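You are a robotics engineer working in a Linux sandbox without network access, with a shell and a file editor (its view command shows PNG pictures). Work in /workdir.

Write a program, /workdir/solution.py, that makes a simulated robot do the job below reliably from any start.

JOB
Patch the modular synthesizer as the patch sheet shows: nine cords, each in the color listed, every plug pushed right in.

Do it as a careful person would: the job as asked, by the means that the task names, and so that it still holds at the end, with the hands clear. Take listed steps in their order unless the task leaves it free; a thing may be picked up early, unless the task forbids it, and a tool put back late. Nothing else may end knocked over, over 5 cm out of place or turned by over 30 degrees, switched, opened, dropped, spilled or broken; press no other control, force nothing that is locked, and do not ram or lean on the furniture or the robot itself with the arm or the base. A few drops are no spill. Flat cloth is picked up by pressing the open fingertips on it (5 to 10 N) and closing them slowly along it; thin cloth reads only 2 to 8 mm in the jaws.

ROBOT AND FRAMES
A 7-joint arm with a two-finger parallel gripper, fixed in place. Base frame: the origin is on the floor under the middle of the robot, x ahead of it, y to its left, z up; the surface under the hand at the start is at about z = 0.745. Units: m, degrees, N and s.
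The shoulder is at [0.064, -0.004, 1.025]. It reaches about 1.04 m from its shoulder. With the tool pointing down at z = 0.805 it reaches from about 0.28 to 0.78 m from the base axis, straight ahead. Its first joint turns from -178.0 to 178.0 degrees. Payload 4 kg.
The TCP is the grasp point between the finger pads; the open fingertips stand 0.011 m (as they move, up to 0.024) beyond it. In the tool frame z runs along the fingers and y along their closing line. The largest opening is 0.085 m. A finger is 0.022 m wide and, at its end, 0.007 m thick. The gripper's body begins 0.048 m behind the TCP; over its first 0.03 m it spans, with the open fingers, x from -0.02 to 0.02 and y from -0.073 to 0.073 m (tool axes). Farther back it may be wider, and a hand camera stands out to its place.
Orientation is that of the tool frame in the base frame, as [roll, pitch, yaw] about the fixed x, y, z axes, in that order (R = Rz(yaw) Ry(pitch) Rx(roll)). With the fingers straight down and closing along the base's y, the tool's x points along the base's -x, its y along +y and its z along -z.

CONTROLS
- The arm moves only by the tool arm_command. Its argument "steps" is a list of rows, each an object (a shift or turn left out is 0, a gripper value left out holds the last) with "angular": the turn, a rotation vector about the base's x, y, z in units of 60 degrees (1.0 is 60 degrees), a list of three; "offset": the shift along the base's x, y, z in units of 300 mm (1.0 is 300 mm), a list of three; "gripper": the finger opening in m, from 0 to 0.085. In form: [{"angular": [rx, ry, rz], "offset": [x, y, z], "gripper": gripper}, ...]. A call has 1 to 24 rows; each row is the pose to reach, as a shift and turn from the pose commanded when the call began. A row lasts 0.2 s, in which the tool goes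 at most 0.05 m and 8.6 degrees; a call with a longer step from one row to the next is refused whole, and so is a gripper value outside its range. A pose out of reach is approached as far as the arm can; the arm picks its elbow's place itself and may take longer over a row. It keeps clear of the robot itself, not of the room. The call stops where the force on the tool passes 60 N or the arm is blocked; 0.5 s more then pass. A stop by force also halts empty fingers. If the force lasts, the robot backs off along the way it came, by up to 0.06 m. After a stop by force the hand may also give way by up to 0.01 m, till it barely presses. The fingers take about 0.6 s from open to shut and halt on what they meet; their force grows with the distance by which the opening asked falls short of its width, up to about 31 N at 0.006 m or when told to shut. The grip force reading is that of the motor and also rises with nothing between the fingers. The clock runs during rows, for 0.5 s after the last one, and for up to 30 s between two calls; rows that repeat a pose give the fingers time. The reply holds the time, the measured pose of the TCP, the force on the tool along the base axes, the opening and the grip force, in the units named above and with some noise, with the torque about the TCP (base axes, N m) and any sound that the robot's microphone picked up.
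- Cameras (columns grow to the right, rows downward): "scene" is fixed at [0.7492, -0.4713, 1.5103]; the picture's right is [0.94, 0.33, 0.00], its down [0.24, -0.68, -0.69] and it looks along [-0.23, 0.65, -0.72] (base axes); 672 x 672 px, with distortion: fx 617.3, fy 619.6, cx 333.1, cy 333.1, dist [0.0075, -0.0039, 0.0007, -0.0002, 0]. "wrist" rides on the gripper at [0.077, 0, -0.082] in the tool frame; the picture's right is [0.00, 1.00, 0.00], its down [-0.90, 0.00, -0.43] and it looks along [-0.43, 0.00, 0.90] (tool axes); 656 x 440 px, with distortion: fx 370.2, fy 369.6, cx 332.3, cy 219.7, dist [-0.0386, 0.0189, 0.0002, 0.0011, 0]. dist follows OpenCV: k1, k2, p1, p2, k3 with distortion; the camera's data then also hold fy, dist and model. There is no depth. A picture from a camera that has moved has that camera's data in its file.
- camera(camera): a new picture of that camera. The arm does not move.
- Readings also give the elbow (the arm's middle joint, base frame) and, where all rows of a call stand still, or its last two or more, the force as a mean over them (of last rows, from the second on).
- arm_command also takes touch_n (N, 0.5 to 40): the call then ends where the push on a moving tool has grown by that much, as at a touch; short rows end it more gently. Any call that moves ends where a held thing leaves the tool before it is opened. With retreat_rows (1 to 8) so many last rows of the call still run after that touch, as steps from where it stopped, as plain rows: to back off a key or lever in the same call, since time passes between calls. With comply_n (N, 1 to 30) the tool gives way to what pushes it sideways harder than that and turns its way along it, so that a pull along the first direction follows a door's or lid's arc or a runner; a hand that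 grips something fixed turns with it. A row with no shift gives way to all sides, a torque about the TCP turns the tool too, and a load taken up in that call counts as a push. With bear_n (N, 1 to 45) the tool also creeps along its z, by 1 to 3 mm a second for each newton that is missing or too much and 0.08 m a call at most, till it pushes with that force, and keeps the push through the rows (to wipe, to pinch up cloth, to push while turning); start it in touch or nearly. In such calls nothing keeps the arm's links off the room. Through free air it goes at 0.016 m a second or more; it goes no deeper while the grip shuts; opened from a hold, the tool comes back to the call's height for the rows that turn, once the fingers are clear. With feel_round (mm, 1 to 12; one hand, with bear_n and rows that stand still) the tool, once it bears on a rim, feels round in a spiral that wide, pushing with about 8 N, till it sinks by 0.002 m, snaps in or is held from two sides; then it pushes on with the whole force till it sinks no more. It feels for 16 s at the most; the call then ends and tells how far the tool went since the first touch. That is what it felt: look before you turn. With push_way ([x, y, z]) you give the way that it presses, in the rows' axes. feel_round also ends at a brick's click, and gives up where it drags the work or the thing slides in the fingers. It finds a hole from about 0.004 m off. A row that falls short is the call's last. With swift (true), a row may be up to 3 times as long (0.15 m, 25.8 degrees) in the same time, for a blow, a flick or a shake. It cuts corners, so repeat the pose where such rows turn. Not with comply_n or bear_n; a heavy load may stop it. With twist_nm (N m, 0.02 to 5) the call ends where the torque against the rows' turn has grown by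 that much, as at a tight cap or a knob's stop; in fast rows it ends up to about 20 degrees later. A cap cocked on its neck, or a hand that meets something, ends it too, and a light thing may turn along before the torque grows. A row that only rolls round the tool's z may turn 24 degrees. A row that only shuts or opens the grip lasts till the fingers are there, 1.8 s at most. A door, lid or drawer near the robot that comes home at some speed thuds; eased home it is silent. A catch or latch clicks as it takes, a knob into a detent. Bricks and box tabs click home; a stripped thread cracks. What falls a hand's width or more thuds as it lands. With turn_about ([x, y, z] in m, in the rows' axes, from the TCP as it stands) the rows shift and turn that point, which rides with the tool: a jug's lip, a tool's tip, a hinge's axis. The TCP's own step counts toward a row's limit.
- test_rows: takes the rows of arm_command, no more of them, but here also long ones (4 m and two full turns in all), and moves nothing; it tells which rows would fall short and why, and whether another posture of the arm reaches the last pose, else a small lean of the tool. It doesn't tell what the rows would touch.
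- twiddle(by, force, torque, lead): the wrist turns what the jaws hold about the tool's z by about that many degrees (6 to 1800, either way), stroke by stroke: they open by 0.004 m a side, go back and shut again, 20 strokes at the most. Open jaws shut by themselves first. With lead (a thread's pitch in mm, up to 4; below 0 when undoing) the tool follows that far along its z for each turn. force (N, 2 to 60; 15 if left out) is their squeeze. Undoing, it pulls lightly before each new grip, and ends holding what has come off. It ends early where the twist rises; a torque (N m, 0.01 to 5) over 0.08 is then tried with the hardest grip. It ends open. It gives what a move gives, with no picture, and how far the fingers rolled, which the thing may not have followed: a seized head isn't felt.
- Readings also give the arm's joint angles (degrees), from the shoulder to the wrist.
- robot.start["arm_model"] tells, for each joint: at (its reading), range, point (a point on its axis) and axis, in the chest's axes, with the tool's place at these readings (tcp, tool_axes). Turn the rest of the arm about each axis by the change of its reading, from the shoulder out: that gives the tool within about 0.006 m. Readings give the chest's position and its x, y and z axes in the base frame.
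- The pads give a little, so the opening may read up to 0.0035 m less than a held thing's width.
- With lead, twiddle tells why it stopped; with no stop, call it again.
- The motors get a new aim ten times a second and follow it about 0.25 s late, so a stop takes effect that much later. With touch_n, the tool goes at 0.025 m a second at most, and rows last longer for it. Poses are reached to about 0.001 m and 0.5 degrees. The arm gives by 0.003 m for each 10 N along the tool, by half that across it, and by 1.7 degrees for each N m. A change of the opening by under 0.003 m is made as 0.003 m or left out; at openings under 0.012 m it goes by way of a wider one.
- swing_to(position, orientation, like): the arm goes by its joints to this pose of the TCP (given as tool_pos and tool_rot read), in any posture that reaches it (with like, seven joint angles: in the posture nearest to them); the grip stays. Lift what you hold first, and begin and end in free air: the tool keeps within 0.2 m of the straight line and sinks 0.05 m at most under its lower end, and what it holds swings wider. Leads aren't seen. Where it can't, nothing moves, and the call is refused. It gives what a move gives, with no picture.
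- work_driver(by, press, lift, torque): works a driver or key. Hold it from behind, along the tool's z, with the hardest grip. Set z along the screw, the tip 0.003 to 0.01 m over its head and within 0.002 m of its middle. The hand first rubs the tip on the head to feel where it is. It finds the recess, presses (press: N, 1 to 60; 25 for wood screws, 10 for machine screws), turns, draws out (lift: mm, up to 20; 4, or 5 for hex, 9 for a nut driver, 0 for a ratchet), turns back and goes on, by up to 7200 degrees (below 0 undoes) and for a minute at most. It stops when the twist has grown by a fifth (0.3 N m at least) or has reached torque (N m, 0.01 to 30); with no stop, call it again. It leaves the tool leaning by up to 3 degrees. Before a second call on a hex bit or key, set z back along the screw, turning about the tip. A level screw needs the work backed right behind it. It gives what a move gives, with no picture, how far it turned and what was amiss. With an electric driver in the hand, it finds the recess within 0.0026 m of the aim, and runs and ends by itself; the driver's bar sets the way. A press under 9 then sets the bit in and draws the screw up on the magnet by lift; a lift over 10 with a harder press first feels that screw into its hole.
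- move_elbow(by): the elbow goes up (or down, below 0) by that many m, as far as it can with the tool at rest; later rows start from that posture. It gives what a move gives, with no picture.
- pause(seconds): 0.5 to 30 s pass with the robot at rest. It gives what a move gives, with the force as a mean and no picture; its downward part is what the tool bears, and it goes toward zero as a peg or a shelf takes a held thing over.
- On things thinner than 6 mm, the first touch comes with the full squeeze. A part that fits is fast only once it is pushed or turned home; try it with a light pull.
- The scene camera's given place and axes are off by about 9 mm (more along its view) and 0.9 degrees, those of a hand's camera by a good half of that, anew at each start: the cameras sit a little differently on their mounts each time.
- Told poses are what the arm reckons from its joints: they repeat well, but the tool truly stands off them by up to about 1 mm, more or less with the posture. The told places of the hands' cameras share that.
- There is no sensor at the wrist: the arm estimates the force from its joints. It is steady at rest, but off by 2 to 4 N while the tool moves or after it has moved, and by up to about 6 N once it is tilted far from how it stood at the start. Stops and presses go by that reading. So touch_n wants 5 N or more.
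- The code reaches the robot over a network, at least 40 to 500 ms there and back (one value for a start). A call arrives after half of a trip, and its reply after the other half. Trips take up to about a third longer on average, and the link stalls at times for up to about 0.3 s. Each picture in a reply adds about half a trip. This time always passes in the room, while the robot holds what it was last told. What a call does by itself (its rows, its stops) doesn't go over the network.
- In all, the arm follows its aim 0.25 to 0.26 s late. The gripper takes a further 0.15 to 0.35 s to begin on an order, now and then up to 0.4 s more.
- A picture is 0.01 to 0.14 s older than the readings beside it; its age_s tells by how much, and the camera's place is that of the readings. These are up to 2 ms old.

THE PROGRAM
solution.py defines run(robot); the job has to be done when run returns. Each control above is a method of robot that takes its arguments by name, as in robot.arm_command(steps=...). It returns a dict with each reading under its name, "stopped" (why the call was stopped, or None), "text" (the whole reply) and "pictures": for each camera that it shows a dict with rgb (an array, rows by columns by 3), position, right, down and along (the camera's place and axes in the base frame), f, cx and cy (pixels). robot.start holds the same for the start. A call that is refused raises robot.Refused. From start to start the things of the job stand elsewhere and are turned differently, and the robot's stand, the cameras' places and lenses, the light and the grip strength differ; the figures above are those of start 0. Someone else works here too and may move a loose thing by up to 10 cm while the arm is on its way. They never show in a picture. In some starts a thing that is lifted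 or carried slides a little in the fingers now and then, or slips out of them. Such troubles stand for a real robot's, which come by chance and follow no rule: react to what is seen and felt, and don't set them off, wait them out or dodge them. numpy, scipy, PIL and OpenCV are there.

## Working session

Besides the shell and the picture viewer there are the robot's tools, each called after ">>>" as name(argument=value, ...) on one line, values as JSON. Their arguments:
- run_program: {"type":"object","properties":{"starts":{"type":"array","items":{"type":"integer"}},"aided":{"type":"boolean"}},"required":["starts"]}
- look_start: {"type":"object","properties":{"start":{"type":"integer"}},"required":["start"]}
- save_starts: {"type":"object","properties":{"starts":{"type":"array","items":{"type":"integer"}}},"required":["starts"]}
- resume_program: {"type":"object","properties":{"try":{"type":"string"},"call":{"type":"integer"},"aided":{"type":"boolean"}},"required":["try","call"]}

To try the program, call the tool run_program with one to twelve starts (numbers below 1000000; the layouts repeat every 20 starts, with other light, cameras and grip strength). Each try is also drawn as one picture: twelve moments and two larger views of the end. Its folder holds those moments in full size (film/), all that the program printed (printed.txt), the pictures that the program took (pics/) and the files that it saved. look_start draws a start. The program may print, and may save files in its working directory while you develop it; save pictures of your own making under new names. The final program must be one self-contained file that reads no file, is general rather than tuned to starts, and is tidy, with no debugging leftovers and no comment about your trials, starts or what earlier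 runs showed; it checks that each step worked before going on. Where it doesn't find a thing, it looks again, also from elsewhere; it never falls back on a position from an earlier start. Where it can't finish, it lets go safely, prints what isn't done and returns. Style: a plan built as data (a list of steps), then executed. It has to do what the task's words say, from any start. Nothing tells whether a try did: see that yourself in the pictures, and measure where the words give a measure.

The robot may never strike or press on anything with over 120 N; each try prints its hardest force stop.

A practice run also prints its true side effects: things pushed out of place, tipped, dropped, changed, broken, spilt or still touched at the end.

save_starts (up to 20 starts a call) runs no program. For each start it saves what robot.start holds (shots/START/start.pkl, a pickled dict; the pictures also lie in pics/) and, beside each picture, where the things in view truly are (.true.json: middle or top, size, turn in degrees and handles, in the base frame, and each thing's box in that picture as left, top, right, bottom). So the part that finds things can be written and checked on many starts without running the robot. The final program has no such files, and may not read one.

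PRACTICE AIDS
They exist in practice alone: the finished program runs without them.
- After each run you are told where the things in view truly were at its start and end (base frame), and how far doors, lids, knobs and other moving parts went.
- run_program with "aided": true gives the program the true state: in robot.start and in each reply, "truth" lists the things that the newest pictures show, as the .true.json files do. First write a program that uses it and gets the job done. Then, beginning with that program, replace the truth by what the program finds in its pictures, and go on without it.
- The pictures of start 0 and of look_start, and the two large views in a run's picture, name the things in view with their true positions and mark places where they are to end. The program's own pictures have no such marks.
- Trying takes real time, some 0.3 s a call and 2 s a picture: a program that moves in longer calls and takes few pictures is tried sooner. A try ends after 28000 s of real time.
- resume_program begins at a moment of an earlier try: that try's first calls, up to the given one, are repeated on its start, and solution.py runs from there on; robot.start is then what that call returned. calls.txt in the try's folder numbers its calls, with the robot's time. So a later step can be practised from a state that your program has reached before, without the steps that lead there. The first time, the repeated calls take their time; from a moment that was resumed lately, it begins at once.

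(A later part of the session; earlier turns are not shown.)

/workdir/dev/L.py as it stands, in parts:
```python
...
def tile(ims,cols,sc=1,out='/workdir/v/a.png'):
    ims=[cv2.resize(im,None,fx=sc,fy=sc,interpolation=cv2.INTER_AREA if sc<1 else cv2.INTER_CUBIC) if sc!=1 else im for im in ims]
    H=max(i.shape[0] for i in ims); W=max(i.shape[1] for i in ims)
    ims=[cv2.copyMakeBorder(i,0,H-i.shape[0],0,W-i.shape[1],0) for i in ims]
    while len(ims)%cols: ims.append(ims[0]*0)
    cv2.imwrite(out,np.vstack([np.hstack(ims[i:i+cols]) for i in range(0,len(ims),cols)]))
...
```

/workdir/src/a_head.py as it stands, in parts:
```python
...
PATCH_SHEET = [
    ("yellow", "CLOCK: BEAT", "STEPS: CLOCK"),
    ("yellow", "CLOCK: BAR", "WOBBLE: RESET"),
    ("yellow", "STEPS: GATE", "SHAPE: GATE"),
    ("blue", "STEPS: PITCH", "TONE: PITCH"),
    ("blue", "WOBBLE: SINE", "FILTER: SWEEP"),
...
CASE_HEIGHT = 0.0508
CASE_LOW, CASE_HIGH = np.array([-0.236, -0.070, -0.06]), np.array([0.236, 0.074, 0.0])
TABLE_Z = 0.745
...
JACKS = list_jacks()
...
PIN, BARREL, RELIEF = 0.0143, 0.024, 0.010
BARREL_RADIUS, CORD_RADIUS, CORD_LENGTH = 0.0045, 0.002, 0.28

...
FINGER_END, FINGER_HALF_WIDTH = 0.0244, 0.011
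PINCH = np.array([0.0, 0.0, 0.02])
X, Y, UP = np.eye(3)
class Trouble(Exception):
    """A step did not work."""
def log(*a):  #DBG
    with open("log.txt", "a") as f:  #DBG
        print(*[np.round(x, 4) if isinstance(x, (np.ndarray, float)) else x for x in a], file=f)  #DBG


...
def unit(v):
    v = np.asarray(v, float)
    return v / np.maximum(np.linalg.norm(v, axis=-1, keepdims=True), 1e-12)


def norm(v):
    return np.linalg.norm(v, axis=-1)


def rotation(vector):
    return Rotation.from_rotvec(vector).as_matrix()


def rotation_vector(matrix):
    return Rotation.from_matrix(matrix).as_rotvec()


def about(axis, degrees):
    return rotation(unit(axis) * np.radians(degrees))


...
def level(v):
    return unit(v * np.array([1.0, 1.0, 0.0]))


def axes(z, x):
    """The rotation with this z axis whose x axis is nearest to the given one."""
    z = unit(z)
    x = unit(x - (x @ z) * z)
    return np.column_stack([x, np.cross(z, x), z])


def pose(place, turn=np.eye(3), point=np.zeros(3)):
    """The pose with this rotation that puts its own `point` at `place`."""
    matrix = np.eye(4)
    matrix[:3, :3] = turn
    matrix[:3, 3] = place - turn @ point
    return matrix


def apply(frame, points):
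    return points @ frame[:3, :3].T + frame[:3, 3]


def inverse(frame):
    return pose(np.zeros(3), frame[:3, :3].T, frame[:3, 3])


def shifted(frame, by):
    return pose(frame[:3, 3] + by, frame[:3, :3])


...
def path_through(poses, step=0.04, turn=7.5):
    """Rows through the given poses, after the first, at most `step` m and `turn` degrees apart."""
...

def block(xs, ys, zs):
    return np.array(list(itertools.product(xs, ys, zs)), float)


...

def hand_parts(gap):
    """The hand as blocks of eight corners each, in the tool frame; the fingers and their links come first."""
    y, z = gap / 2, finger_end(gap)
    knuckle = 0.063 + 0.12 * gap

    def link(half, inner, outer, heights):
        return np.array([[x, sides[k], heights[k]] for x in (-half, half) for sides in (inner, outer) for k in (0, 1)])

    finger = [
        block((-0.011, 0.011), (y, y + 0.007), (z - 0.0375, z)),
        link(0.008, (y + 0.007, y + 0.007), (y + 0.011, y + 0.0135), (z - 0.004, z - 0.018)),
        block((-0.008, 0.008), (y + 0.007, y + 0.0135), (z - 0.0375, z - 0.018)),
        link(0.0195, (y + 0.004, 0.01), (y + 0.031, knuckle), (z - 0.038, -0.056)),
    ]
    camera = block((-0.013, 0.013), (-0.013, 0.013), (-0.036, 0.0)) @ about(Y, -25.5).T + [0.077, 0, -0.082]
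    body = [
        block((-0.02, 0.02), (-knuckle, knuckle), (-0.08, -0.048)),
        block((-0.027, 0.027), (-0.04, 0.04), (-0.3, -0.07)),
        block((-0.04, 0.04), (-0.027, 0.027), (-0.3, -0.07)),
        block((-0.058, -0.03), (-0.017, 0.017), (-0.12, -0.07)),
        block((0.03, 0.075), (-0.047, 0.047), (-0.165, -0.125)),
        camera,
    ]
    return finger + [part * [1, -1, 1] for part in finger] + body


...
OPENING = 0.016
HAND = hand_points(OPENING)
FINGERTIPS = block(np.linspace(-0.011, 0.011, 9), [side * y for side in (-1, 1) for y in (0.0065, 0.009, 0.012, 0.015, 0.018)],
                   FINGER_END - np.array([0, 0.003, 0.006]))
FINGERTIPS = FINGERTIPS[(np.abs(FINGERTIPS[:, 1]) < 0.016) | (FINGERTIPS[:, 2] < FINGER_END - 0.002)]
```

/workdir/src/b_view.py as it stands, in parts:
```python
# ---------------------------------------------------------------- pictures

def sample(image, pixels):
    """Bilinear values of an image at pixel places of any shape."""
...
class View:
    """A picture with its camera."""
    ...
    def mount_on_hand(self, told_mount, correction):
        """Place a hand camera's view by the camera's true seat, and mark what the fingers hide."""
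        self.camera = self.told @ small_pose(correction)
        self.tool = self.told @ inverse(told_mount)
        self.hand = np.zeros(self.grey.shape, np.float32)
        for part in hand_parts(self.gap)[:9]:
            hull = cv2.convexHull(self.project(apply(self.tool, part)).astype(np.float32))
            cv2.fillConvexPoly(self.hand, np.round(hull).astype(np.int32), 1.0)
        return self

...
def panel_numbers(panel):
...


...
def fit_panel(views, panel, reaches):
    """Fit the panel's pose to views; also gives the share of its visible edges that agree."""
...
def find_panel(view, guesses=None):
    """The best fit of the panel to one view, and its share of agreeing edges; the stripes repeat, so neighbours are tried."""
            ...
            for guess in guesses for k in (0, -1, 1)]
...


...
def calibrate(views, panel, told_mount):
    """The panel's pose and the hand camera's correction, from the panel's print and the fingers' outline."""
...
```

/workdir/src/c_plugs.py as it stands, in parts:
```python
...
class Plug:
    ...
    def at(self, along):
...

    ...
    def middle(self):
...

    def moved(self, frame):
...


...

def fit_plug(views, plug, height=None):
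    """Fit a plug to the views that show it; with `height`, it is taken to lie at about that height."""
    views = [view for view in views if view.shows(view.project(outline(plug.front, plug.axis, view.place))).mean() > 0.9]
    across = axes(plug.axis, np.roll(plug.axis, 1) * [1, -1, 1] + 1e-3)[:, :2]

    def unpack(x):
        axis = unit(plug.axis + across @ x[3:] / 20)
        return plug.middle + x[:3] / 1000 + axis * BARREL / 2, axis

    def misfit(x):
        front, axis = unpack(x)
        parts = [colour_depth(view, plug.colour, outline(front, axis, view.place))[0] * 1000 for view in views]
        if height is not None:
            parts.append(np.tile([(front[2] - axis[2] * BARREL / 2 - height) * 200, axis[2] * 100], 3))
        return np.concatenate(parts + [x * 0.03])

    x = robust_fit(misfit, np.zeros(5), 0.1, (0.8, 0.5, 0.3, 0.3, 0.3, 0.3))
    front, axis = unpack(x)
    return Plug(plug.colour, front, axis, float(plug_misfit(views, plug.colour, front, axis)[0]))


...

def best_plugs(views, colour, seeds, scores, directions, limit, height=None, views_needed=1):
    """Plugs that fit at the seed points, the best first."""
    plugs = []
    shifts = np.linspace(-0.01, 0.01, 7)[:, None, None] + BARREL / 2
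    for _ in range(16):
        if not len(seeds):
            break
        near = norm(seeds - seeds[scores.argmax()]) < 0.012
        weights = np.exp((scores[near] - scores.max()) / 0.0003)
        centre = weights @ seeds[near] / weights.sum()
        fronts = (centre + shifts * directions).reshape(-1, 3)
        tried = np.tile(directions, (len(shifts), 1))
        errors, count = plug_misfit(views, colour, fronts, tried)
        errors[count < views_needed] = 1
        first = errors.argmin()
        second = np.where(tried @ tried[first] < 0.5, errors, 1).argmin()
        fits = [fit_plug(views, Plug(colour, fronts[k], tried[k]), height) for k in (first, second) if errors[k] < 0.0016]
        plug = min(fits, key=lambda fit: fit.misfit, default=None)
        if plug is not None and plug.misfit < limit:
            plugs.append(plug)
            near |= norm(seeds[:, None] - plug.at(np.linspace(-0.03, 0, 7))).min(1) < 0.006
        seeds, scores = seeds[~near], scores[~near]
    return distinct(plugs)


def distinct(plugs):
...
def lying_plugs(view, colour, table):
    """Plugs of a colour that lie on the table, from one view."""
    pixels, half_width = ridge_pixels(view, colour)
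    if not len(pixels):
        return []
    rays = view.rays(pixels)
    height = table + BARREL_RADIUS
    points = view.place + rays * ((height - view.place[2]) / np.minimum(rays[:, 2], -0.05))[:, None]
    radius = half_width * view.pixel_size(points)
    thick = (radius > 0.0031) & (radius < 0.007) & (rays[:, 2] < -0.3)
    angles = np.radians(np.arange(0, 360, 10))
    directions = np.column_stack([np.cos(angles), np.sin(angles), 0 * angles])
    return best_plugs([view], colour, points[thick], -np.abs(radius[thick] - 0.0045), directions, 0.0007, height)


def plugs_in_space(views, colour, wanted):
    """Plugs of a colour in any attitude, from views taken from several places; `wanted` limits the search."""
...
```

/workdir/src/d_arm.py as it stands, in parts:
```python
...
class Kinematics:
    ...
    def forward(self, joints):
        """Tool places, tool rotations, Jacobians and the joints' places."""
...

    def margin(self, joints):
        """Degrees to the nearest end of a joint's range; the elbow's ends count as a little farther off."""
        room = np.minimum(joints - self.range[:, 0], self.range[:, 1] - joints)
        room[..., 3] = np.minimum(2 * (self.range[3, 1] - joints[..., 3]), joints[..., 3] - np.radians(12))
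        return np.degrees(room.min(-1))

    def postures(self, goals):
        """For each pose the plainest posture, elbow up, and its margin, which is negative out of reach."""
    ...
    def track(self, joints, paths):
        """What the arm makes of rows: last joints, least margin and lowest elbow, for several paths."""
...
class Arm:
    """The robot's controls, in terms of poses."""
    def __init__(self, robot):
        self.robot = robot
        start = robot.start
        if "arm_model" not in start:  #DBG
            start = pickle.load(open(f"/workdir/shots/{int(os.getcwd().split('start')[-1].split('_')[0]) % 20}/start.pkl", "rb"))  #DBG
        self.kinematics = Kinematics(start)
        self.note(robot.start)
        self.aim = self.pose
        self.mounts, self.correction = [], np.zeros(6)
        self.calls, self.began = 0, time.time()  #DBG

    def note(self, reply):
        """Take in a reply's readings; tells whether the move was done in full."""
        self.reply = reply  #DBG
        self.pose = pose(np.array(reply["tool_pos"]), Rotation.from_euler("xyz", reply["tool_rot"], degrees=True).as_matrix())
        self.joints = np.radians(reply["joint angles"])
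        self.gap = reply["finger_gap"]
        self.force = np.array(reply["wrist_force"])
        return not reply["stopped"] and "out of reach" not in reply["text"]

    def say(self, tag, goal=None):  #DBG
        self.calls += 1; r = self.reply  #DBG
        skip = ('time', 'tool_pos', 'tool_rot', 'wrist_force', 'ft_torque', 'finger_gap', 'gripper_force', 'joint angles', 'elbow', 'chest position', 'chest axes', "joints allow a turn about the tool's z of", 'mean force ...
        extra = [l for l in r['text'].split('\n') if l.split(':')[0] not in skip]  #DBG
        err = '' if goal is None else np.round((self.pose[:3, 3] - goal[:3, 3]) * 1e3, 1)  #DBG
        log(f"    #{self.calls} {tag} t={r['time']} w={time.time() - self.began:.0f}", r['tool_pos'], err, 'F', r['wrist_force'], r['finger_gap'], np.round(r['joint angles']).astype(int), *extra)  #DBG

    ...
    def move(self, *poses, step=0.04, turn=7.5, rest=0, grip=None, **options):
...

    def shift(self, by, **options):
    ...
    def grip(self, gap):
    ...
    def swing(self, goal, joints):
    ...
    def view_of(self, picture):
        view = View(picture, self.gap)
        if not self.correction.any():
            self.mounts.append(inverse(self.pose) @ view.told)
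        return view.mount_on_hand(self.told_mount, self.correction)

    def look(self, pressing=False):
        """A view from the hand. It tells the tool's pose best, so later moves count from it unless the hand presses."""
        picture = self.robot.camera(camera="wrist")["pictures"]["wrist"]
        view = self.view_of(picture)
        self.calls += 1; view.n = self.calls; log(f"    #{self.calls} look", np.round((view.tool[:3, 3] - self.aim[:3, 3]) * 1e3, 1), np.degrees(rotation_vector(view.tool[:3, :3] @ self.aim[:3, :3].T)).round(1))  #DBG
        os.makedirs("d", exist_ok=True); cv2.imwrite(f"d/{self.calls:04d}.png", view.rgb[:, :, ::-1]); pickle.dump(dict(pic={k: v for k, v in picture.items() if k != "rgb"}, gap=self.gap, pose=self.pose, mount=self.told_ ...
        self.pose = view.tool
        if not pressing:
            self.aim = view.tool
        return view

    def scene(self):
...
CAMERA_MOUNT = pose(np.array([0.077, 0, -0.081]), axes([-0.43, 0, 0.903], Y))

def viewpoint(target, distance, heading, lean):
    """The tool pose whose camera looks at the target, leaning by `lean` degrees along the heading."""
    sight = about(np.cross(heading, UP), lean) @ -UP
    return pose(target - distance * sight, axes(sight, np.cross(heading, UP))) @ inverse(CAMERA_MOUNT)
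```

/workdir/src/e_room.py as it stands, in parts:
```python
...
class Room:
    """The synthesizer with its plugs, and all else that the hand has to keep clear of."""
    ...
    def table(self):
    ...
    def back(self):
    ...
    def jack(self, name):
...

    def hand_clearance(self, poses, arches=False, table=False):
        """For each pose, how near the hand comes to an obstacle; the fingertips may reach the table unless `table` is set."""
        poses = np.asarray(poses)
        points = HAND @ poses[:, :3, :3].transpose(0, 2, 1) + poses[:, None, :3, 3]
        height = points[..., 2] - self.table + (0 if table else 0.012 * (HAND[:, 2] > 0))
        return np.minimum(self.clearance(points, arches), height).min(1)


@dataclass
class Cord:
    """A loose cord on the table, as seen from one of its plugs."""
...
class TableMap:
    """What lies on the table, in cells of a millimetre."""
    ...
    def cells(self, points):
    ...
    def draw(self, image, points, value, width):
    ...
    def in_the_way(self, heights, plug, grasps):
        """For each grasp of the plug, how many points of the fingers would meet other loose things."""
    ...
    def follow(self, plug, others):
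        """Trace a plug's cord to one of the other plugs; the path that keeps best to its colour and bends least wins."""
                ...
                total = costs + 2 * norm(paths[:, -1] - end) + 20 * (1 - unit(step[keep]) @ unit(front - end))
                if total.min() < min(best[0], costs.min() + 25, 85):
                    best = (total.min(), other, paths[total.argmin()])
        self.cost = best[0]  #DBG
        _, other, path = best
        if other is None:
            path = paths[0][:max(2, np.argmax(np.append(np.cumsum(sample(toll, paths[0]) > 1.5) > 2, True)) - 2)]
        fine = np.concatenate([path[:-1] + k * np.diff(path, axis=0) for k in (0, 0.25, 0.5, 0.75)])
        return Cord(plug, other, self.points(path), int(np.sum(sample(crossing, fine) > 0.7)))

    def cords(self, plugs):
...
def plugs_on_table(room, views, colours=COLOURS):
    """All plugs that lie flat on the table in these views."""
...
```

```bash
cd /workdir; python - <<'E'
import re
def sub(f,a,b,n=1):
    s=open(f).read(); assert s.count(a)>=1,(f,a); open(f,'w').write(s.replace(a,b) if n==0 else s.replace(a,b,n))
A='/workdir/src/a_head.py';B='/workdir/src/b_view.py';C='/workdir/src/c_plugs.py';D='/workdir/src/d_arm.py';E='/workdir/src/e_room.py'
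sub(A,'''def hand_parts(gap):
    """The hand as blocks of eight corners each, in the tool frame; the fingers and their links come first."""''','''def hand_parts(gap, spare=0.012):
    """The hand as blocks of eight corners each, in the tool frame; the fingers and their links come first."""''')
sub(A,"link(0.0195, (y + 0.004, 0.01), (y + 0.031, knuckle), (z - 0.038, -0.056)),","link(0.0135 + spare / 2, (y + 0.004, 0.01), (y + 0.019 + spare, knuckle - 0.012 + spare), (z - 0.038, -0.056)),")
sub(B,"hand_parts(self.gap)[:9]","hand_parts(self.gap, spare=0)[:9]")
sub(A,"CORD_LENGTH = 0.0045, 0.002, 0.28","CORD_LENGTH = 0.0045, 0.002, 0.285")
sub(A,'''def block(xs''','''def turning(a, b, long_way=False):
    """Poses from a to b that turn about the vertical, the short or the long way round, and tilt evenly meanwhile."""
    x, y, z, w = Rotation.from_matrix(b[:3, :3] @ a[:3, :3].T).as_quat()
    yaw = (2 * np.arctan2(z, w) + np.pi) % (2 * np.pi) - np.pi
    tilt = rotation_vector(rotation(-yaw * UP) @ b[:3, :3] @ a[:3, :3].T)
    yaw -= np.copysign(2 * np.pi, yaw) * long_way
    fractions = np.linspace(0, 1, 2 + int(abs(yaw) / 0.8))[1:]
    return [pose((1 - f) * apply(a, PINCH) + f * apply(b, PINCH), rotation(f * yaw * UP) @ rotation(f * tilt) @ a[:3, :3], PINCH)
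            for f in fractions]


def block(xs''')
sub(E,"int(np.sum(sample(crossing, fine) > 0.7))","int(np.sum((sample(crossing, fine) > -0.3) & (sample(own, fine) < 0)))")
s=open(E).read(); a=s.index("    def hand_clearance"); b=s.index("@dataclass\nclass Cord")
s=s[:a]+'''    def ground(self, point):
        """The height of what lies under a point: the panel or the table."""
        local = self.local(point)[:2]
        return self.panel[2, 3] if np.all((local > CASE_LOW[:2]) & (local < CASE_HIGH[:2])) else self.table

    def hand_clearance(self, poses, arches=False, touching=False):
        """For each pose, how near the hand comes to anything; with `touching`, the fingertips may reach the ground."""
        poses = np.asarray(poses)
        points = HAND @ poses[:, :3, :3].transpose(0, 2, 1) + poses[:, None, :3, 3]
        points[:, HAND[:, 2] > 0.008, 2] += 0.009 * touching
        return np.minimum(self.clearance(points, arches), points[..., 2] - self.table).min(1)


'''+s[b:]
open(E,'w').write(s)
# plug fit with resting points
sub(C,'''def fit_plug(views, plug, height=None):
    """Fit a plug to the views that show it; with `height`, it is taken to lie at about that height."""''','''def lying_on(ground):
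    return [(0.0, ground + BARREL_RADIUS), (-BARREL, ground + BARREL_RADIUS)]


def fit_plug(views, plug, rests=()):
    """Fit a plug to the views that show it; `rests` are places along it whose heights are known."""''')
sub(C,'''        if height is not None:
            parts.append(np.tile([(front[2] - axis[2] * BARREL / 2 - height) * 200, axis[2] * 100], 3))
''','''        parts += [np.full(12, (front[2] + along * axis[2] - height) * 1000) for along, height in rests]
''')
sub(C,"limit, height=None, views_needed=1","limit, rests=(), views_needed=1")
sub(C,"tried[k]), height) for","tried[k]), rests) for")
sub(C,"directions, 0.0007, height)","directions, 0.0007, lying_on(table))")
# arm
sub(D,'''        self.pose = pose(np.array(reply["tool_pos"]), Rotation.from_euler("xyz", reply["tool_rot"], degrees=True).as_matrix())
''','''        self.reading = pose(np.array(reply["tool_pos"]), Rotation.from_euler("xyz", reply["tool_rot"], degrees=True).as_matrix())
        self.pose = self.reading @ self.bias
        self.snapped |= "snap" in reply["text"]
''')
sub(D,'''        self.note(robot.start)
''','''        self.bias, self.snapped = np.eye(4), False
        self.note(robot.start)
''')
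sub(D,"        self.pose = view.tool\n","        self.pose, self.bias = view.tool, inverse(self.reading) @ view.tool\n")
sub(D,"self.mounts.append(inverse(self.pose) @ view.told)","self.mounts.append(inverse(self.reading) @ view.told)")
sub(D,'''    def margin(self, joints):''','''    def drift(self, joints):
        """How far the tool gives sideways for each metre that it gives upward under a push."""
        jacobian = self.forward(joints[None])[2][0, :3]
        give = jacobian @ (np.array([1, 2, 1.3, 1, 1, 1, 1]) * jacobian[2])
        return give / give[2] - UP

    def margin(self, joints):''')
s=open(D).read(); s=s[:s.index("def viewpoint")]+'''def viewpoint(target, distance, sight, heading):
    """The tool pose whose camera looks along `sight` at the target, with the heading upward in the picture."""
    return pose(target - distance * sight, axes(sight, np.cross(heading, UP))) @ inverse(CAMERA_MOUNT)


def leaning(direction, degrees):
    """The direction that leans from straight down toward a level direction."""
    return about(np.cross(direction, UP), degrees) @ -UP
'''
open(D,'w').write(s)
E
cat > src/f_pilot.py <<'E'


# ---------------------------------------------------------------- getting about

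class Pilot:
    """Takes the hand through the room, clear of everything and within the arm's reach."""

    def __init__(self, arm, room):
        self.arm, self.room, self.kinematics = arm, room, arm.kinematics

    def raised(self, tool, height):
        return shifted(tool, UP * max(0.0, self.room.table + height - apply(tool, PINCH)[2]))

    def outward(self, point):
        return level(point - self.kinematics.shoulder)

    def routes(self, start, goal):
        """Ways to a pose that pass over all that is in between, the lowest first."""
        heights = [(0, 0), (0.12, 0), (0, 0.12), (0.12, 0.12), (0.2, 0), (0, 0.2), (0.2, 0.12), (0.2, 0.2), (0.27, 0.2), (0.27, 0.27)]
        for long_way in (False, True):
            found = 0
            for first, last in heights:
                a, b = self.raised(start, first), self.raised(goal, last)
                across = [a, *turning(a, b, long_way)]
                if found < 2 and self.room.hand_clearance([a, *path_through(across, 0.03, 15)], arches=True).min() > 0.008:
                    found += 1
                    yield path_through([start, *across, goal])

    def go_by_rows(self, goal, plain=None, grip=None):
        """Go to a pose if the joints allow it; with `plain`, only if the arm arrives in about that posture."""
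        for rows in self.routes(self.arm.aim, goal):
            (joints,), (margin,), (elbow,) = self.kinematics.track(self.arm.joints, [rows])
            usual = plain is None or np.all(np.abs(joints - plain)[2:5] < np.radians([50, 30, 75]))
            if margin > min(2.5, self.kinematics.margin(self.arm.joints) - 1) and elbow > self.room.table + 0.25 and usual:
                return self.arm.follow(np.concatenate([rows, rows[-1:]]), grip)
        return False

    def travel(self, goal, grip=None):
        """Take the empty hand to a pose; a twisted arm is straightened out on the way."""
        (plain,), _ = self.kinematics.postures([goal])
        if self.go_by_rows(goal, plain, grip):
            return
        place = apply(goal, PINCH)
        x, y, _ = self.room.local(place - self.outward(place) * max(0, norm((place - self.kinematics.shoulder)[:2]) - 0.5))
        stage = pose(self.room.spot(x, min(y, -0.15), 0.27), goal[:3, :3], PINCH)
        (joints,), _ = self.kinematics.postures([stage])
        self.arm.move(self.raised(self.arm.aim, 0.24), grip=grip)
        if self.arm.pose[2, 3] > self.room.table + 0.17:
            self.arm.swing(stage, joints)
        if not self.go_by_rows(goal, grip=grip):
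            raise Trouble("the arm finds no way to its goal")

    def look_from(self, viewpoints):
        """A view from the first of these poses that is free and within reach, or None."""
        _, margins = self.kinematics.postures(viewpoints)
        for tool, margin in zip(viewpoints, margins):
            if margin > 7 and self.room.hand_clearance([tool], arches=True)[0] > 0.012:
                self.travel(tool, OPENING)
                return self.arm.look()
        return None

    def look_at(self, target, distance, sight=-UP, heading=None):
        """A view of a place, from about this distance and direction."""
        outward = self.outward(target)
        heading = self.room.back if heading is None else heading
        return self.look_from([viewpoint(target, distance + farther, about(np.cross(outward, UP), lean) @ sight, about(UP, turn) @ heading)
                               for lean in (0, 12, -12, 24, -24, 36, 48) for farther in (0, 0.04, 0.08) for turn in (0, -25, 25)])

    def best_path(self, choices, tether=None):
        """Of (cost, legs) choices for the loaded hand, the legs that suit the arm best; a leg is a list of poses."""
        paths = [path_through([self.arm.aim] + [tool for leg in legs for tool in leg]) for _, legs in choices]
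        _, margins, elbows = self.kinematics.track(self.arm.joints, paths)
        costs = np.array([cost for cost, _ in choices]) + np.maximum(14 - margins, 0) / 3
        log("  paths", len(paths), "ok", int((margins > 1.5).sum()), "best margin", margins.max())  #DBG
        for k in np.argsort(costs):
            if margins[k] < 1.5 or elbows[k] < self.room.table + 0.2 or (tether is not None and not tether(paths[k])):
                continue
            if self.room.hand_clearance(paths[k], touching=True).min() > 0.0015:
                log("  path", k, costs[k], margins[k])  #DBG
                return choices[k][1]
        return None


# ---------------------------------------------------------------- grasps

@dataclass
class Grasp:
    """A way to take a plug. The hand comes from `out`, and its fingers make the angle `slant` with the plug."""
    out: np.ndarray
    slant: float
    camera: int     # 1 with the camera on the cord's side, -1 on the pin's
    slide: float    # along the plug, from the usual place
    cost: float = 0.0

    @property
    def fits_jack(self):
        """Whether the hand stays clear of the panel when the plug goes in."""
        return self.camera > 0 and self.slant < 80 and self.slide <= 0

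    def depth(self, plug, ground):
        """How far past the plug's axis the fingertips can reach."""
        corners = apply(self.tool(plug, 0.0), block((-0.011, 0.011), (-0.015, 0.015), (FINGER_END,)))
        return min(0.0065, (corners[:, 2].min() - ground - 0.0002) / max(self.out[2], 0.05))

    def tool(self, plug, depth):
        out = unit(self.out - (self.out @ plug.axis) * plug.axis)
        sine, cosine = np.sin(np.radians(self.slant)), np.cos(np.radians(self.slant))
        turn = axes(plug.axis * cosine - out * sine, self.camera * (-plug.axis * sine - out * cosine))
        lead = np.sign(round(cosine, 3))
        along = -0.003 - 0.022 * sine if self.camera > 0 and self.slant < 80 else -BARREL / 2 - 0.004 * lead
        return pose(plug.at(along + self.slide) - out * depth, turn, np.array([self.camera * lead * FINGER_HALF_WIDTH, 0, FINGER_END]))

    def pose_for(self, plug, room):
        return self.tool(plug, self.depth(plug, room.ground(plug.middle)))


def possible_grasps(plug, room):
    """Grasps that reach well round the plug, with the ones that lead straight to a jack cheapest."""
    top = axes(plug.axis, UP - 0.3 * room.back * (abs(plug.axis[2]) > 0.8))[:, 0]
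    ways = [(68, 1, 0, 0), (76, 1, 0, 0.4), (60, 1, 0, 0.5)]
    ways += [(slant, camera, slide, 8 + abs(slant - 90) / 20 + abs(slide) * 100) for slide in (0, 0.006, -0.006)
             for slant, camera in ((90, 1), (90, -1), (70, -1), (55, -1), (110, 1), (110, -1), (120, 1), (135, 1))]
    grasps = [Grasp(about(plug.axis, roll) @ top, slant, camera, slide, cost + abs(roll) / 50)
              for roll in (0, 20, -20, 45, -45, 70, -70, 95, -95, 125, -125) for slant, camera, slide, cost in ways if roll == 0 or slide == 0]
    return [grasp for grasp in grasps if grasp.out[2] > -0.2 and grasp.depth(plug, room.ground(plug.middle)) > 0.003]


def holding(held, axis, toward):
    """The tool's rotation that points a held plug along `axis`, with the fingers reaching for it along `toward`."""
    return axes(axis, toward) @ axes(held.axis, UP).T


def placing(held, tip, axis, toward):
    return pose(tip, holding(held, axis, toward), held.at(PIN))


def settle(views, plug, room):
    """Fit a plug to views from different sides, and let it rest on the ground where it seems to."""
    free = fit_plug(views, plug)
    ground = room.ground(free.middle)
    supports = [(0.0125, ground + 0.00175), *lying_on(ground)]
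    gaps = [free.at(along)[2] - height for along, height in supports]
    log("  free fit gaps", np.array(gaps) * 1e3, "tilt", np.degrees(np.arcsin(free.axis[2])), "misfit", free.misfit * 1e3)  #DBG
    if min(gaps) > 0.003:
        return free
    flat = abs(free.axis[2]) < np.sin(np.radians(3.5))
    return fit_plug(views, free, supports[1:] if flat else [supports[np.argmin(gaps)]])
E
cat > src/g_skills.py <<'E'


# ---------------------------------------------------------------- the work

STATIONS = [(-0.36, -0.03), (-0.34, -0.2), (-0.11, -0.19), (0.11, -0.19), (0.34, -0.2), (0.36, -0.03)]
HEADINGS = (0, 8, -8, 16, -16, 24, -24)
CARRY_HEIGHT = 0.335


@dataclass
class Landing:
    """Where the free end of a cord is laid while its other end goes into a jack."""
    side: int
    spot: np.ndarray
    cost: float


class Patcher:
    """The skills that the plan is made of."""

    def __init__(self, robot):
        self.arm = Arm(robot)
        self.first_views = View(robot.start["pictures"]["scene"]), self.arm.view_of(robot.start["pictures"]["wrist"])
        self.room = self.pilot = self.map = None
        self.held = None        # the plug in the hand, in the tool frame
        self.loose = []         # plugs on the table at the last survey
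        self.cords = []
        self.landing = None
        self.failed = []        # places where a grasp did not work

    # ---- looking

    def find_synthesizer(self):
        """Find the panel, and how the hand camera truly sits."""
        arm, (scene, start_view) = self.arm, self.first_views
        panel, share = find_panel(scene)
        if panel is None:
            panel, share = find_panel(arm.scene())
        if panel is None:
            raise Trouble("the synthesizer is not in the scene picture")
        panel[2, 3] = TABLE_Z + CASE_HEIGHT
        room = self.room = Room(panel)
        self.pilot = Pilot(arm, room)
        views = []
        for x, y in ((-0.06, -0.1), (0.06, -0.12), (-0.15, -0.12)):
            views.append(self.pilot.look_at(room.spot(x, y), 0.38))
            panel, share = find_panel(views[-1]) if views[-1] else (None, 0)
            log("panel", share)  #DBG
            if share > 0.7:
                break
        else:
            raise Trouble("the hand camera does not find the panel")
        room.panel = panel
        for x, y, distance, turn, lean in ((-0.13, -0.02, 0.2, -20, 10), (0.08, -0.03, 0.22, 25, 0), (0.16, -0.1, 0.32, 0, 0)):
            views.append(self.pilot.look_at(room.spot(x, y, CASE_HEIGHT), distance, leaning(room.back, lean), about(UP, turn) @ room.back))
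        views = [start_view] + [view for view in views if view]
        panel, correction, fingers = calibrate(views, panel, arm.told_mount)
        panel, share = fit_panel(views[1:], panel, (0.0015,))
        log("calibrated", panel_numbers(panel), correction, fingers, share)  #DBG
        if share < 0.7 or fingers < 0.35:
            raise Trouble("the pictures of the panel and the fingers do not agree")
        room.panel, arm.correction = panel, correction

    def survey(self, everywhere=False):
        """Map the loose cords; places where none lay before are left out, unless `everywhere` is set."""
        room = self.room
        known = np.concatenate([cord.path for cord in self.cords]) if self.cords and not everywhere else None
        spots = [room.spot(x, y) for x, y in STATIONS]
        if known is not None:
            nearest = set(norm(known[:, None] - np.array(spots)).argmin(1))
            spots = [spot for k, spot in enumerate(spots) if k in nearest or k in (2, 3)]
        if (self.arm.pose[:3, 3] - room.panel[:3, 3]) @ room.right > 0:
            spots.reverse()
        views = [view for view in (self.pilot.look_at(spot, 0.34) for spot in spots) if view]
        self.map, self.loose = TableMap(room, views), plugs_on_table(room, views)
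        self.cords = self.map.cords(self.loose)
        log("survey", [v.n for v in views], [(c.plug.colour[0], *np.round(room.local(c.plug.middle)[:2] * 1e3).astype(int).tolist(), c.other is not None, c.covered) for c in self.cords])  #DBG

    def refit_panel(self, view):
        panel, share = fit_panel([view], self.room.panel, (0.003, 0.0015))
        log("  panel moved", (panel[:3, 3] - self.room.panel[:3, 3]) * 1e3, share)  #DBG
        return panel, share

    # ---- taking a plug

    def best_grasp(self, plug, table_map, others):
        room = self.room
        grasps = possible_grasps(plug, room)
        if not grasps:
            return None
        tools = np.array([grasp.pose_for(plug, room) for grasp in grasps])
        _, margins = self.arm.kinematics.postures(tools)
        hindered = table_map.in_the_way(table_map.heights(others), plug, tools)
        for grasp, margin, count in zip(grasps, margins, hindered):
            grasp.cost += max(12 - margin, 0) / 3 + 1.5 * min(count, 8) + 0.1 * count if margin > 4 else np.inf
        best = None
        for grasp, tool in sorted(zip(grasps, tools), key=lambda pair: pair[0].cost):
            if grasp.cost >= (best.cost if best else np.inf):
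                break
            clearance = room.hand_clearance([tool, shifted(tool, grasp.out * 0.035)], touching=True).min()
            grasp.cost += max(0.008 - clearance, 0) * 500
            if clearance > 0.0025 and (best is None or grasp.cost < best.cost):
                best = grasp
        return best

    def take(self, plug, grasp, earlier=()):
        """Look at a plug closely, from the side and from just over it, and grip it."""
        arm, room, pilot = self.arm, self.room, self.pilot
        tool = grasp.pose_for(plug, room)
        heading, across = level(tool[:3, 0] + tool[:3, 2]), level(tool[:3, 1])
        across *= 1 if across @ pilot.outward(plug.middle) > 0 else -1
        side = pilot.look_at(plug.middle - heading * 0.02, 0.19, leaning(across, 25), heading)
        views = [view for view in (*earlier, side) if view]
        if views:
            plug = settle(views, plug, room) if len(views) > 1 else fit_plug(views, plug, lying_on(room.table))
        if plug.misfit > 0.001:
            raise Trouble("the plug is no longer where it was")
        pilot.travel(shifted(grasp.pose_for(plug, room), grasp.out * 0.035), OPENING)
        near = arm.look()
        plug = settle(views[-1:] + [near], plug, room) if views else fit_plug([near], plug, lying_on(room.table))
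        log("  take", room.local(plug.front), plug.axis @ room.panel[:3, :3], plug.misfit * 1e3, grasp.slant, grasp.camera, grasp.out, grasp.cost)  #DBG
        if plug.misfit > 0.001:
            raise Trouble("the plug is no longer where it was")
        self.failed.append(plug.middle)
        tool = grasp.pose_for(plug, room)
        arm.move(tool, step=0.012, rest=1)
        if (arm.pose[:3, 3] - tool[:3, 3]) @ grasp.out < 0.0025:
            arm.grip(0.0)
        if not 0.0075 < arm.gap < 0.0108:
            arm.look(True)  #DBG
            arm.grip(OPENING)
            arm.shift(grasp.out * 0.035)
            raise Trouble("the fingers did not get the plug")
        self.failed.pop()
        held = plug.moved(inverse(arm.look().tool))
        log("  held", held.front, held.axis, arm.gap, arm.reply["gripper_force"])  #DBG
        self.held = Plug(plug.colour, held.front * [1, 0, 1], unit(held.axis * [1, 0, 1]))
        self.carry([shifted(arm.aim, unit(grasp.out + UP) * 0.04)], 0.015)

    def carry(self, poses, step=0.025, rest=0):
        done = self.arm.move(*poses, step=step, rest=rest)
        if not done:
            self.arm.move(self.arm.aim, rest=2)
        if self.arm.gap < 0.007:
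            raise Trouble("the plug slipped from the fingers")
        if not done:
            raise Trouble("the arm could not carry the plug all the way")

    def put_down(self, places, tether=None):
        """Lay the held plug flat on the table, at the first that will do of these places for its tip, each with its direction."""
        arm, choices = self.arm, []
        for cost, (tip, axis) in enumerate(places):
            tool = placing(self.held, tip * [1, 1, 0] + UP * (self.room.table + BARREL_RADIUS + 0.0005), axis, -UP)
            tool = shifted(tool, UP * max(0, self.room.table + 0.0007 - apply(tool, FINGERTIPS)[:, 2].min()))
            for height, long_way in itertools.product((0.04, 0.08, 0.13), (False, True)):
                start, end = self.pilot.raised(arm.aim, height), self.pilot.raised(tool, height)
                choices.append((cost + 10 * height + 2 * long_way, [[start, *turning(start, end, long_way), shifted(tool, UP * 0.015)], [tool]]))
        legs = self.pilot.best_path(choices, tether)
        if legs is None:
            raise Trouble("there is no place to put the plug down")
        self.carry(legs[0], 0.02)
        self.carry(legs[1], 0.008)
        arm.grip(OPENING)
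        self.held = None
        arm.shift(UP * 0.05, step=0.02)

    # ---- plugging in

    def headings(self, jack):
        """Directions from which the hand can put the held plug into a jack, each with its cost."""
        room = self.room
        headings = [about(UP, angle) @ room.back for angle in HEADINGS]
        homes = [placing(self.held, room.jack(jack) - UP * PIN, -UP, heading) for heading in headings]
        clearances = room.hand_clearance(homes, touching=True)
        return [(abs(angle) / 12 + max(0.008 - clearance, 0) * 400, heading)
                for angle, heading, clearance in zip(HEADINGS, headings, clearances) if clearance > 0.002]

    def insert(self, jack):
        """Put the held plug, which stands upright over the jack, in; then let go of it."""
        arm, room, held = self.arm, self.room, self.held
        heading = level(arm.aim[:3, 2])
        place = room.jack(jack)
        for height in (0.016, 0.006):
            self.carry([placing(held, place + UP * height, -UP, heading)], 0.008, rest=1)
            panel, share = self.refit_panel(arm.look())
            if share < 0.5:
                raise Trouble("the panel is not where it was")
            place = apply(panel, JACKS[jack])
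        for ahead, aside in ((0, 0), (1.8, 0), (-1.8, 0), (3.6, 0), (-3.6, 0), (0, 1.6), (0, -1.6), (5.4, 0), (-5.4, 0)):
            target = place + (heading * ahead + np.cross(heading, UP) * aside) / 1000
            if self.push(target, heading):
                break
            self.carry([placing(held, target + UP * 0.003, -UP, heading)], 0.004)
            arm.look(True)  #DBG
        else:
            raise Trouble("the pin does not find the jack")
        log("RESULT", jack, "snap" if arm.snapped else "NO SNAP", (ahead, aside), self.peak)  #DBG
        arm.move(arm.pose, step=0.005)
        arm.grip(OPENING)
        self.held, room.plugged[jack] = None, held.colour
        arm.look()
        arm.move(shifted(arm.aim, -0.035 * arm.aim[:3, 2]), shifted(arm.aim, -0.07 * arm.aim[:3, 2] + 0.03 * UP), step=0.018)
        arm.look(); arm.scene()  #DBG

    def push(self, target, heading):
        """Push the held plug straight down, against the arm's drift, until it snaps in; False if the pin misses the hole."""
        arm, held = self.arm, self.held
        upright, drift = holding(held, -UP, heading), arm.kinematics.drift(arm.joints)
        arm.snapped, unloaded, entered = False, arm.force[2], False
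        frame = axes(UP, np.cross(heading, UP)); self.peak = 0; origin = target  #DBG
        for _ in range(45):
            tip, aimed = apply(arm.pose, held.at(PIN)), apply(arm.aim, held.at(PIN))
            depth, give = target[2] - tip[2], tip[2] - aimed[2]
            log("   push", ((tip - origin) @ frame * 1e3).round(1), ((tip - aimed) @ frame * 1e3).round(1), (arm.force @ frame).round(1), arm.gap); self.peak = max(self.peak, arm.force[2] - unloaded)  #DBG
            if arm.snapped or depth > PIN + 0.0015 or arm.force[2] - unloaded > 38:
                break
            if arm.gap < 0.007:
                raise Trouble("the plug slipped from the fingers")
            if depth < 0.0024 and give > 0.0028:
                return False
            if depth > 0.004 and not entered:
                entered, target = True, np.append((tip[:2] + target[:2]) / 2, target[2])
            step = 0.002
            correction = 0.55 * (target - tip) * [1, 1, 0] - drift * step * (0.8 if give > 0.0015 else 0)
            turn = rotation(0.7 * rotation_vector(upright @ arm.pose[:3, :3].T)) @ arm.aim[:3, :3]
            arm.move(pose(aimed + correction - UP * step, turn, held.at(PIN)))
        return True

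    # ---- the first end of a cord

    def landings(self, jack, cord):
        """Places beside a jack for the cord's free end, the clearest first."""
        room, table_map = self.room, self.map
        taken = table_map.taken.copy()
        table_map.draw(taken, cord.path, 0, 12)
        for plug in (cord.plug, cord.other or cord.plug):
            table_map.draw(taken, plug.at(np.array([-0.034, 0])), 0, 14)
        room_left = cv2.distanceTransform(1 - taken, cv2.DIST_L2, 3) / 1000
        x, y, _ = JACKS[jack]
        landings = []
        for side, front, reach in itertools.product((-1, 1), (-0.135, -0.155, -0.175), (0.21, 0.19)):
            spot = room.spot(x + side * np.sqrt(reach ** 2 - (front - y) ** 2), front)
            bed = spot - np.outer(np.linspace(0, 0.08, 9), side * room.right)
            crowding = np.mean(np.maximum(1 - sample(room_left, table_map.cells(bed)) / 0.03, 0))
            far = max(norm((spot - self.arm.kinematics.shoulder)[:2]) - 0.55, 0)
            landings.append(Landing(side, spot, 10 * crowding + 25 * far + 20 * (-0.135 - front) + 15 * (0.21 - reach)))
        return sorted(landings, key=lambda landing: landing.cost)

    def cord_cost(self, cord):
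        """How much may go wrong in lifting this cord off the table."""
        crossings = sum(norm(cord.path[:, None] - other.path).min() < 0.004 for other in self.cords
                        if other.plug.colour == cord.plug.colour and other.plug is not cord.plug and other.plug is not cord.other)
        tried = sum(norm(place - cord.plug.middle) < 0.015 for place in self.failed)
        return 6 * min(cord.covered, 2) + 2 * crossings + 5 * (cord.other is None) + 7 * tried

    def choose_cord(self, colour, jack):
        choices = []
        for cord in self.cords:
            grasp = self.best_grasp(cord.plug, self.map, self.loose) if cord.plug.colour == colour else None
            if grasp:
                x, y, _ = self.room.local(cord.path.mean(0))
                cost = grasp.cost + self.cord_cost(cord) + self.landings(jack, cord)[0].cost + 8 * min(abs(x), 0.4) + 4 * max(y + 0.2, 0)
                choices.append((cost, cord, grasp))
        log("  choices", [round(float(c[0]), 1) for c in choices])  #DBG
        return min(choices, key=lambda choice: choice[0], default=(0, None, None))[1:]

    def first_end(self, colour, jack):
        """Take a cord of this colour off the table and plug it into the jack."""
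        self.survey()
        cord, grasp = self.choose_cord(colour, jack)
        if cord is None:
            self.survey(everywhere=True)
            cord, grasp = self.choose_cord(colour, jack)
        if cord is None:
            raise Trouble(f"no {colour} cord can be taken")
        self.take(cord.plug, grasp)
        if not grasp.fits_jack:
            self.bring_nearer()
            raise Trouble("the cord had to be laid nearer first")
        for landing in self.landings(jack, cord)[:6]:
            legs = self.pilot.best_path(self.ways_with_cord(jack, landing))
            if legs:
                break
        else:
            self.bring_nearer()
            raise Trouble("the cord had to be laid nearer first")
        log("  landing", landing.side, self.room.local(landing.spot), landing.cost)  #DBG
        self.landing = landing
        self.loose = [plug for plug in self.loose if plug is not cord.plug and plug is not cord.other]
        self.carry(legs[0], 0.022, rest=6)
        self.arm.look(); self.arm.scene()  #DBG
        self.carry(legs[1], 0.014)
        self.arm.scene()  #DBG
        self.carry(legs[2], 0.018)
        self.arm.scene()  #DBG
        self.insert(jack)

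    def ways_with_cord(self, jack, landing):
        """Ways to lift the whole cord, lay its free end at the landing and bring the held plug over the jack."""
        room, held, start = self.room, self.held, self.arm.aim
        hook, along = held.at(-0.06), landing.side * room.right
        here, spot = apply(start, hook), landing.spot
        choices = []
        headings = self.headings(jack)
        for dip, pull, long_way in itertools.product((65, 45), (0, 0.08, 0.16), (False, True)):
            turn = holding(held, -along, leaning(room.back, 90 - dip))
            x, y, _ = room.local(here - pull * self.pilot.outward(here))
            top = pose(room.spot(x, max(y, -0.2), CARRY_HEIGHT), turn, hook)
            lift = [*turning(start, top, long_way), pose(room.spot(x, np.clip(y, -0.2, -0.14), CARRY_HEIGHT), turn, hook),
                    pose(spot + UP * CARRY_HEIGHT, turn, hook)]
            lay = [pose(spot + UP * height - along * back, turn, hook) for height, back in ((0.29, 0), (0.235, 0.055), (0.19, 0.09))]
            for cost, heading in headings:
                arrive = [placing(held, room.jack(jack) + UP * height - heading * short, -UP, heading) for height, short in ((0.06, 0.025), (0.03, 0))]
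                home = [placing(held, room.jack(jack) - UP * PIN, -UP, heading)]
                choices.append((cost + (65 - dip) / 40 + 12 * pull + 0.5 * long_way, [lift, lay, arrive, home]))
        return choices

    def bring_nearer(self):
        """Draw the held plug and its cord to where the arm works more easily."""
        room = self.room
        plug = self.held.moved(self.arm.aim)
        x, y, _ = room.local(plug.at(PIN))
        inward = -np.sign(x) if abs(x) > 0.1 else np.sign(plug.axis @ room.right)
        self.put_down([(room.spot(x + inward * pull, front), inward * room.right) for pull in (0.2, 0.15, 0.1) for front in (-0.16, -0.2)])

    # ---- the second end

    def find_free_end(self, jack):
        """The plug at the other end of the cord that is in this jack, and the views that show it."""
        room, colour = self.room, self.room.plugged[jack]
        root = room.jack(jack) + UP * (BARREL + RELIEF)
        near = self.landing.spot + (root - self.landing.spot) * [0.25, 0.25, 0]
        standing = np.array([room.jack(name) + UP * BARREL / 2 for name in room.plugged])

        def wanted(points):
            return ((norm(points - root) < CORD_LENGTH + 0.01) & (points[:, 2] > room.table - 0.003) & (points[:, 2] < room.table + 0.13)
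                    & (norm(points[:, None] - standing).min(1) > 0.012))

        views = []
        for target, distance in ((near, 0.27), (root * [1, 1, 0] + UP * room.table - room.back * 0.06, 0.36)):
            sights = (leaning(room.right, 20), leaning(room.back, 25), leaning(room.right, -20))
            views = [view for view in (self.pilot.look_at(target, distance, sight) for sight in sights) if view]
            plugs = [fit_plug(views, plug) for view in views for plug in lying_plugs(view, colour, room.table)]
            plugs = distinct([plug for plug in plugs + plugs_in_space(views, colour, wanted) if plug.misfit < 0.0008 and wanted(plug.middle[None])[0]])
            log("  free end?", [v.n for v in views], [(np.round(room.local(p.front) * 1e3), np.round(p.axis @ room.panel[:3, :3], 2), round(p.misfit * 1e3, 2)) for p in plugs])  #DBG
            plugs = [plug for plug in plugs if not any(old.colour == colour and norm(old.middle - plug.middle) < 0.012
                                                       and old.axis @ plug.axis > 0.85 for old in self.loose)]
            if plugs:
                return min(plugs, key=lambda plug: norm(plug.middle - near) + 100 * plug.misfit), views
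        raise Trouble("the cord's free end is not to be seen")

    def second_end(self, first, jack):
        """Plug the free end of the cord that is in the jack `first` into the other jack."""
        room = self.room
        root = room.jack(first) + UP * (BARREL + RELIEF)

        def tether(path):
            return norm(path[:, :3, :3] @ self.held.at(-BARREL - RELIEF) + path[:, :3, 3] - root).max() < CORD_LENGTH - 0.035

        plug, views = self.find_free_end(first)
        plug = settle(views, plug, room)
        x, y, _ = room.local(plug.middle)
        table_map = TableMap(room, views, (x - 0.08, y - 0.08), (x + 0.08, y + 0.08))
        grasp = self.best_grasp(plug, table_map, plugs_on_table(room, views[:1]))
        if grasp is None:
            raise Trouble("the cord's free end cannot be gripped")
        self.take(plug, grasp, views)
        legs = self.pilot.best_path(self.ways_with_free_end(jack), tether) if grasp.fits_jack else None
        if legs is None:
            along = self.landing.side * room.right
            self.put_down([(self.landing.spot - along * short - room.back * out, along) for short in (0.01, 0.04) for out in (0, 0.02)], tether)
            raise Trouble("the free end had to be laid out anew")
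        self.carry(legs[0], 0.02)
        self.arm.look(); self.arm.scene()  #DBG
        self.carry(legs[1], 0.014)
        self.arm.scene()  #DBG
        self.insert(jack)

    def ways_with_free_end(self, jack):
        """Ways to bring the held plug over the jack so that the slack of its cord falls to the back."""
        room, held, start = self.room, self.held, self.arm.aim
        place, choices = room.jack(jack), []
        for (cost, heading), tilt, height, long_way in itertools.product(self.headings(jack), (50, 30), (0.15, 0.11), (False, True)):
            def tilted(tip, degrees):
                return placing(held, tip, leaning(-heading, degrees), heading)

            lifted, over = self.pilot.raised(start, 0.15), tilted(place + UP * height, tilt)
            lower = [tilted(place + UP * 0.065 + heading * 0.015, tilt * 0.8), tilted(place + UP * 0.03, 0)]
            choices.append((cost + (50 - tilt) / 20 + 15 * (0.15 - height) + 3 * long_way,
                            [[lifted, *turning(lifted, over, long_way)], lower, [tilted(place - UP * PIN, 0)]]))
        return choices

    # ---- in between

    def let_go(self):
        """Empty the hand: lay what it holds on the table if possible."""
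        arm, room = self.arm, self.room
        if self.held is not None and arm.gap > 0.002:
            try:
                self.carry([self.pilot.raised(arm.aim, 0.12)])
                x, y, _ = room.local(apply(arm.aim, PINCH))
                side = 1 if x < 0 else -1
                self.put_down([(room.spot(x + side * far, -0.14), side * room.right) for far in (0.08, 0.0)])
            except Trouble:
                pass
        self.held = None
        arm.grip(OPENING)
        arm.move(self.pilot.raised(arm.aim, 0.12))
E
cat > dev/e9.py <<'E'


import traceback
ORDER = [(0, 0), (6, 0), (4, 0), (2, 0), (7, 1), (1, 0), (5, 0), (3, 0), (8, 0)]
def run(robot):
    p = Patcher(robot); p.find_synthesizer(); done = 0
    for k, flip in ORDER[:NCORDS]:
        colour, *jacks = PATCH_SHEET[k]; a, b = jacks[::-1] if flip else jacks
        for skill, args in ((p.first_end, (colour, a)), (p.second_end, (a, b))):
            for attempt in range(4):
                log("STEP", skill.__name__, args, attempt)
                try:
                    skill(*args); done += 1; break
                except Trouble as t:
                    log("TROUBLE", t); p.arm.scene(); p.let_go()
            else:
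                print("gave up after", done); return
    p.pilot.look_at(p.room.spot(0, -0.05), 0.42); print("done", done)
NCORDS = 2
E
cat src/*.py dev/e9.py > solution.py; python -c "import solution"; grep -n "viewpoint(" src/*.py | head
```

```text
src/d_arm.py:186:def viewpoint(target, distance, sight, heading):
src/f_pilot.py:66:        return self.look_from([viewpoint(target, distance + farther, about(np.cross(outward, UP), lean) @ sight, about(UP, turn) @ heading)
```

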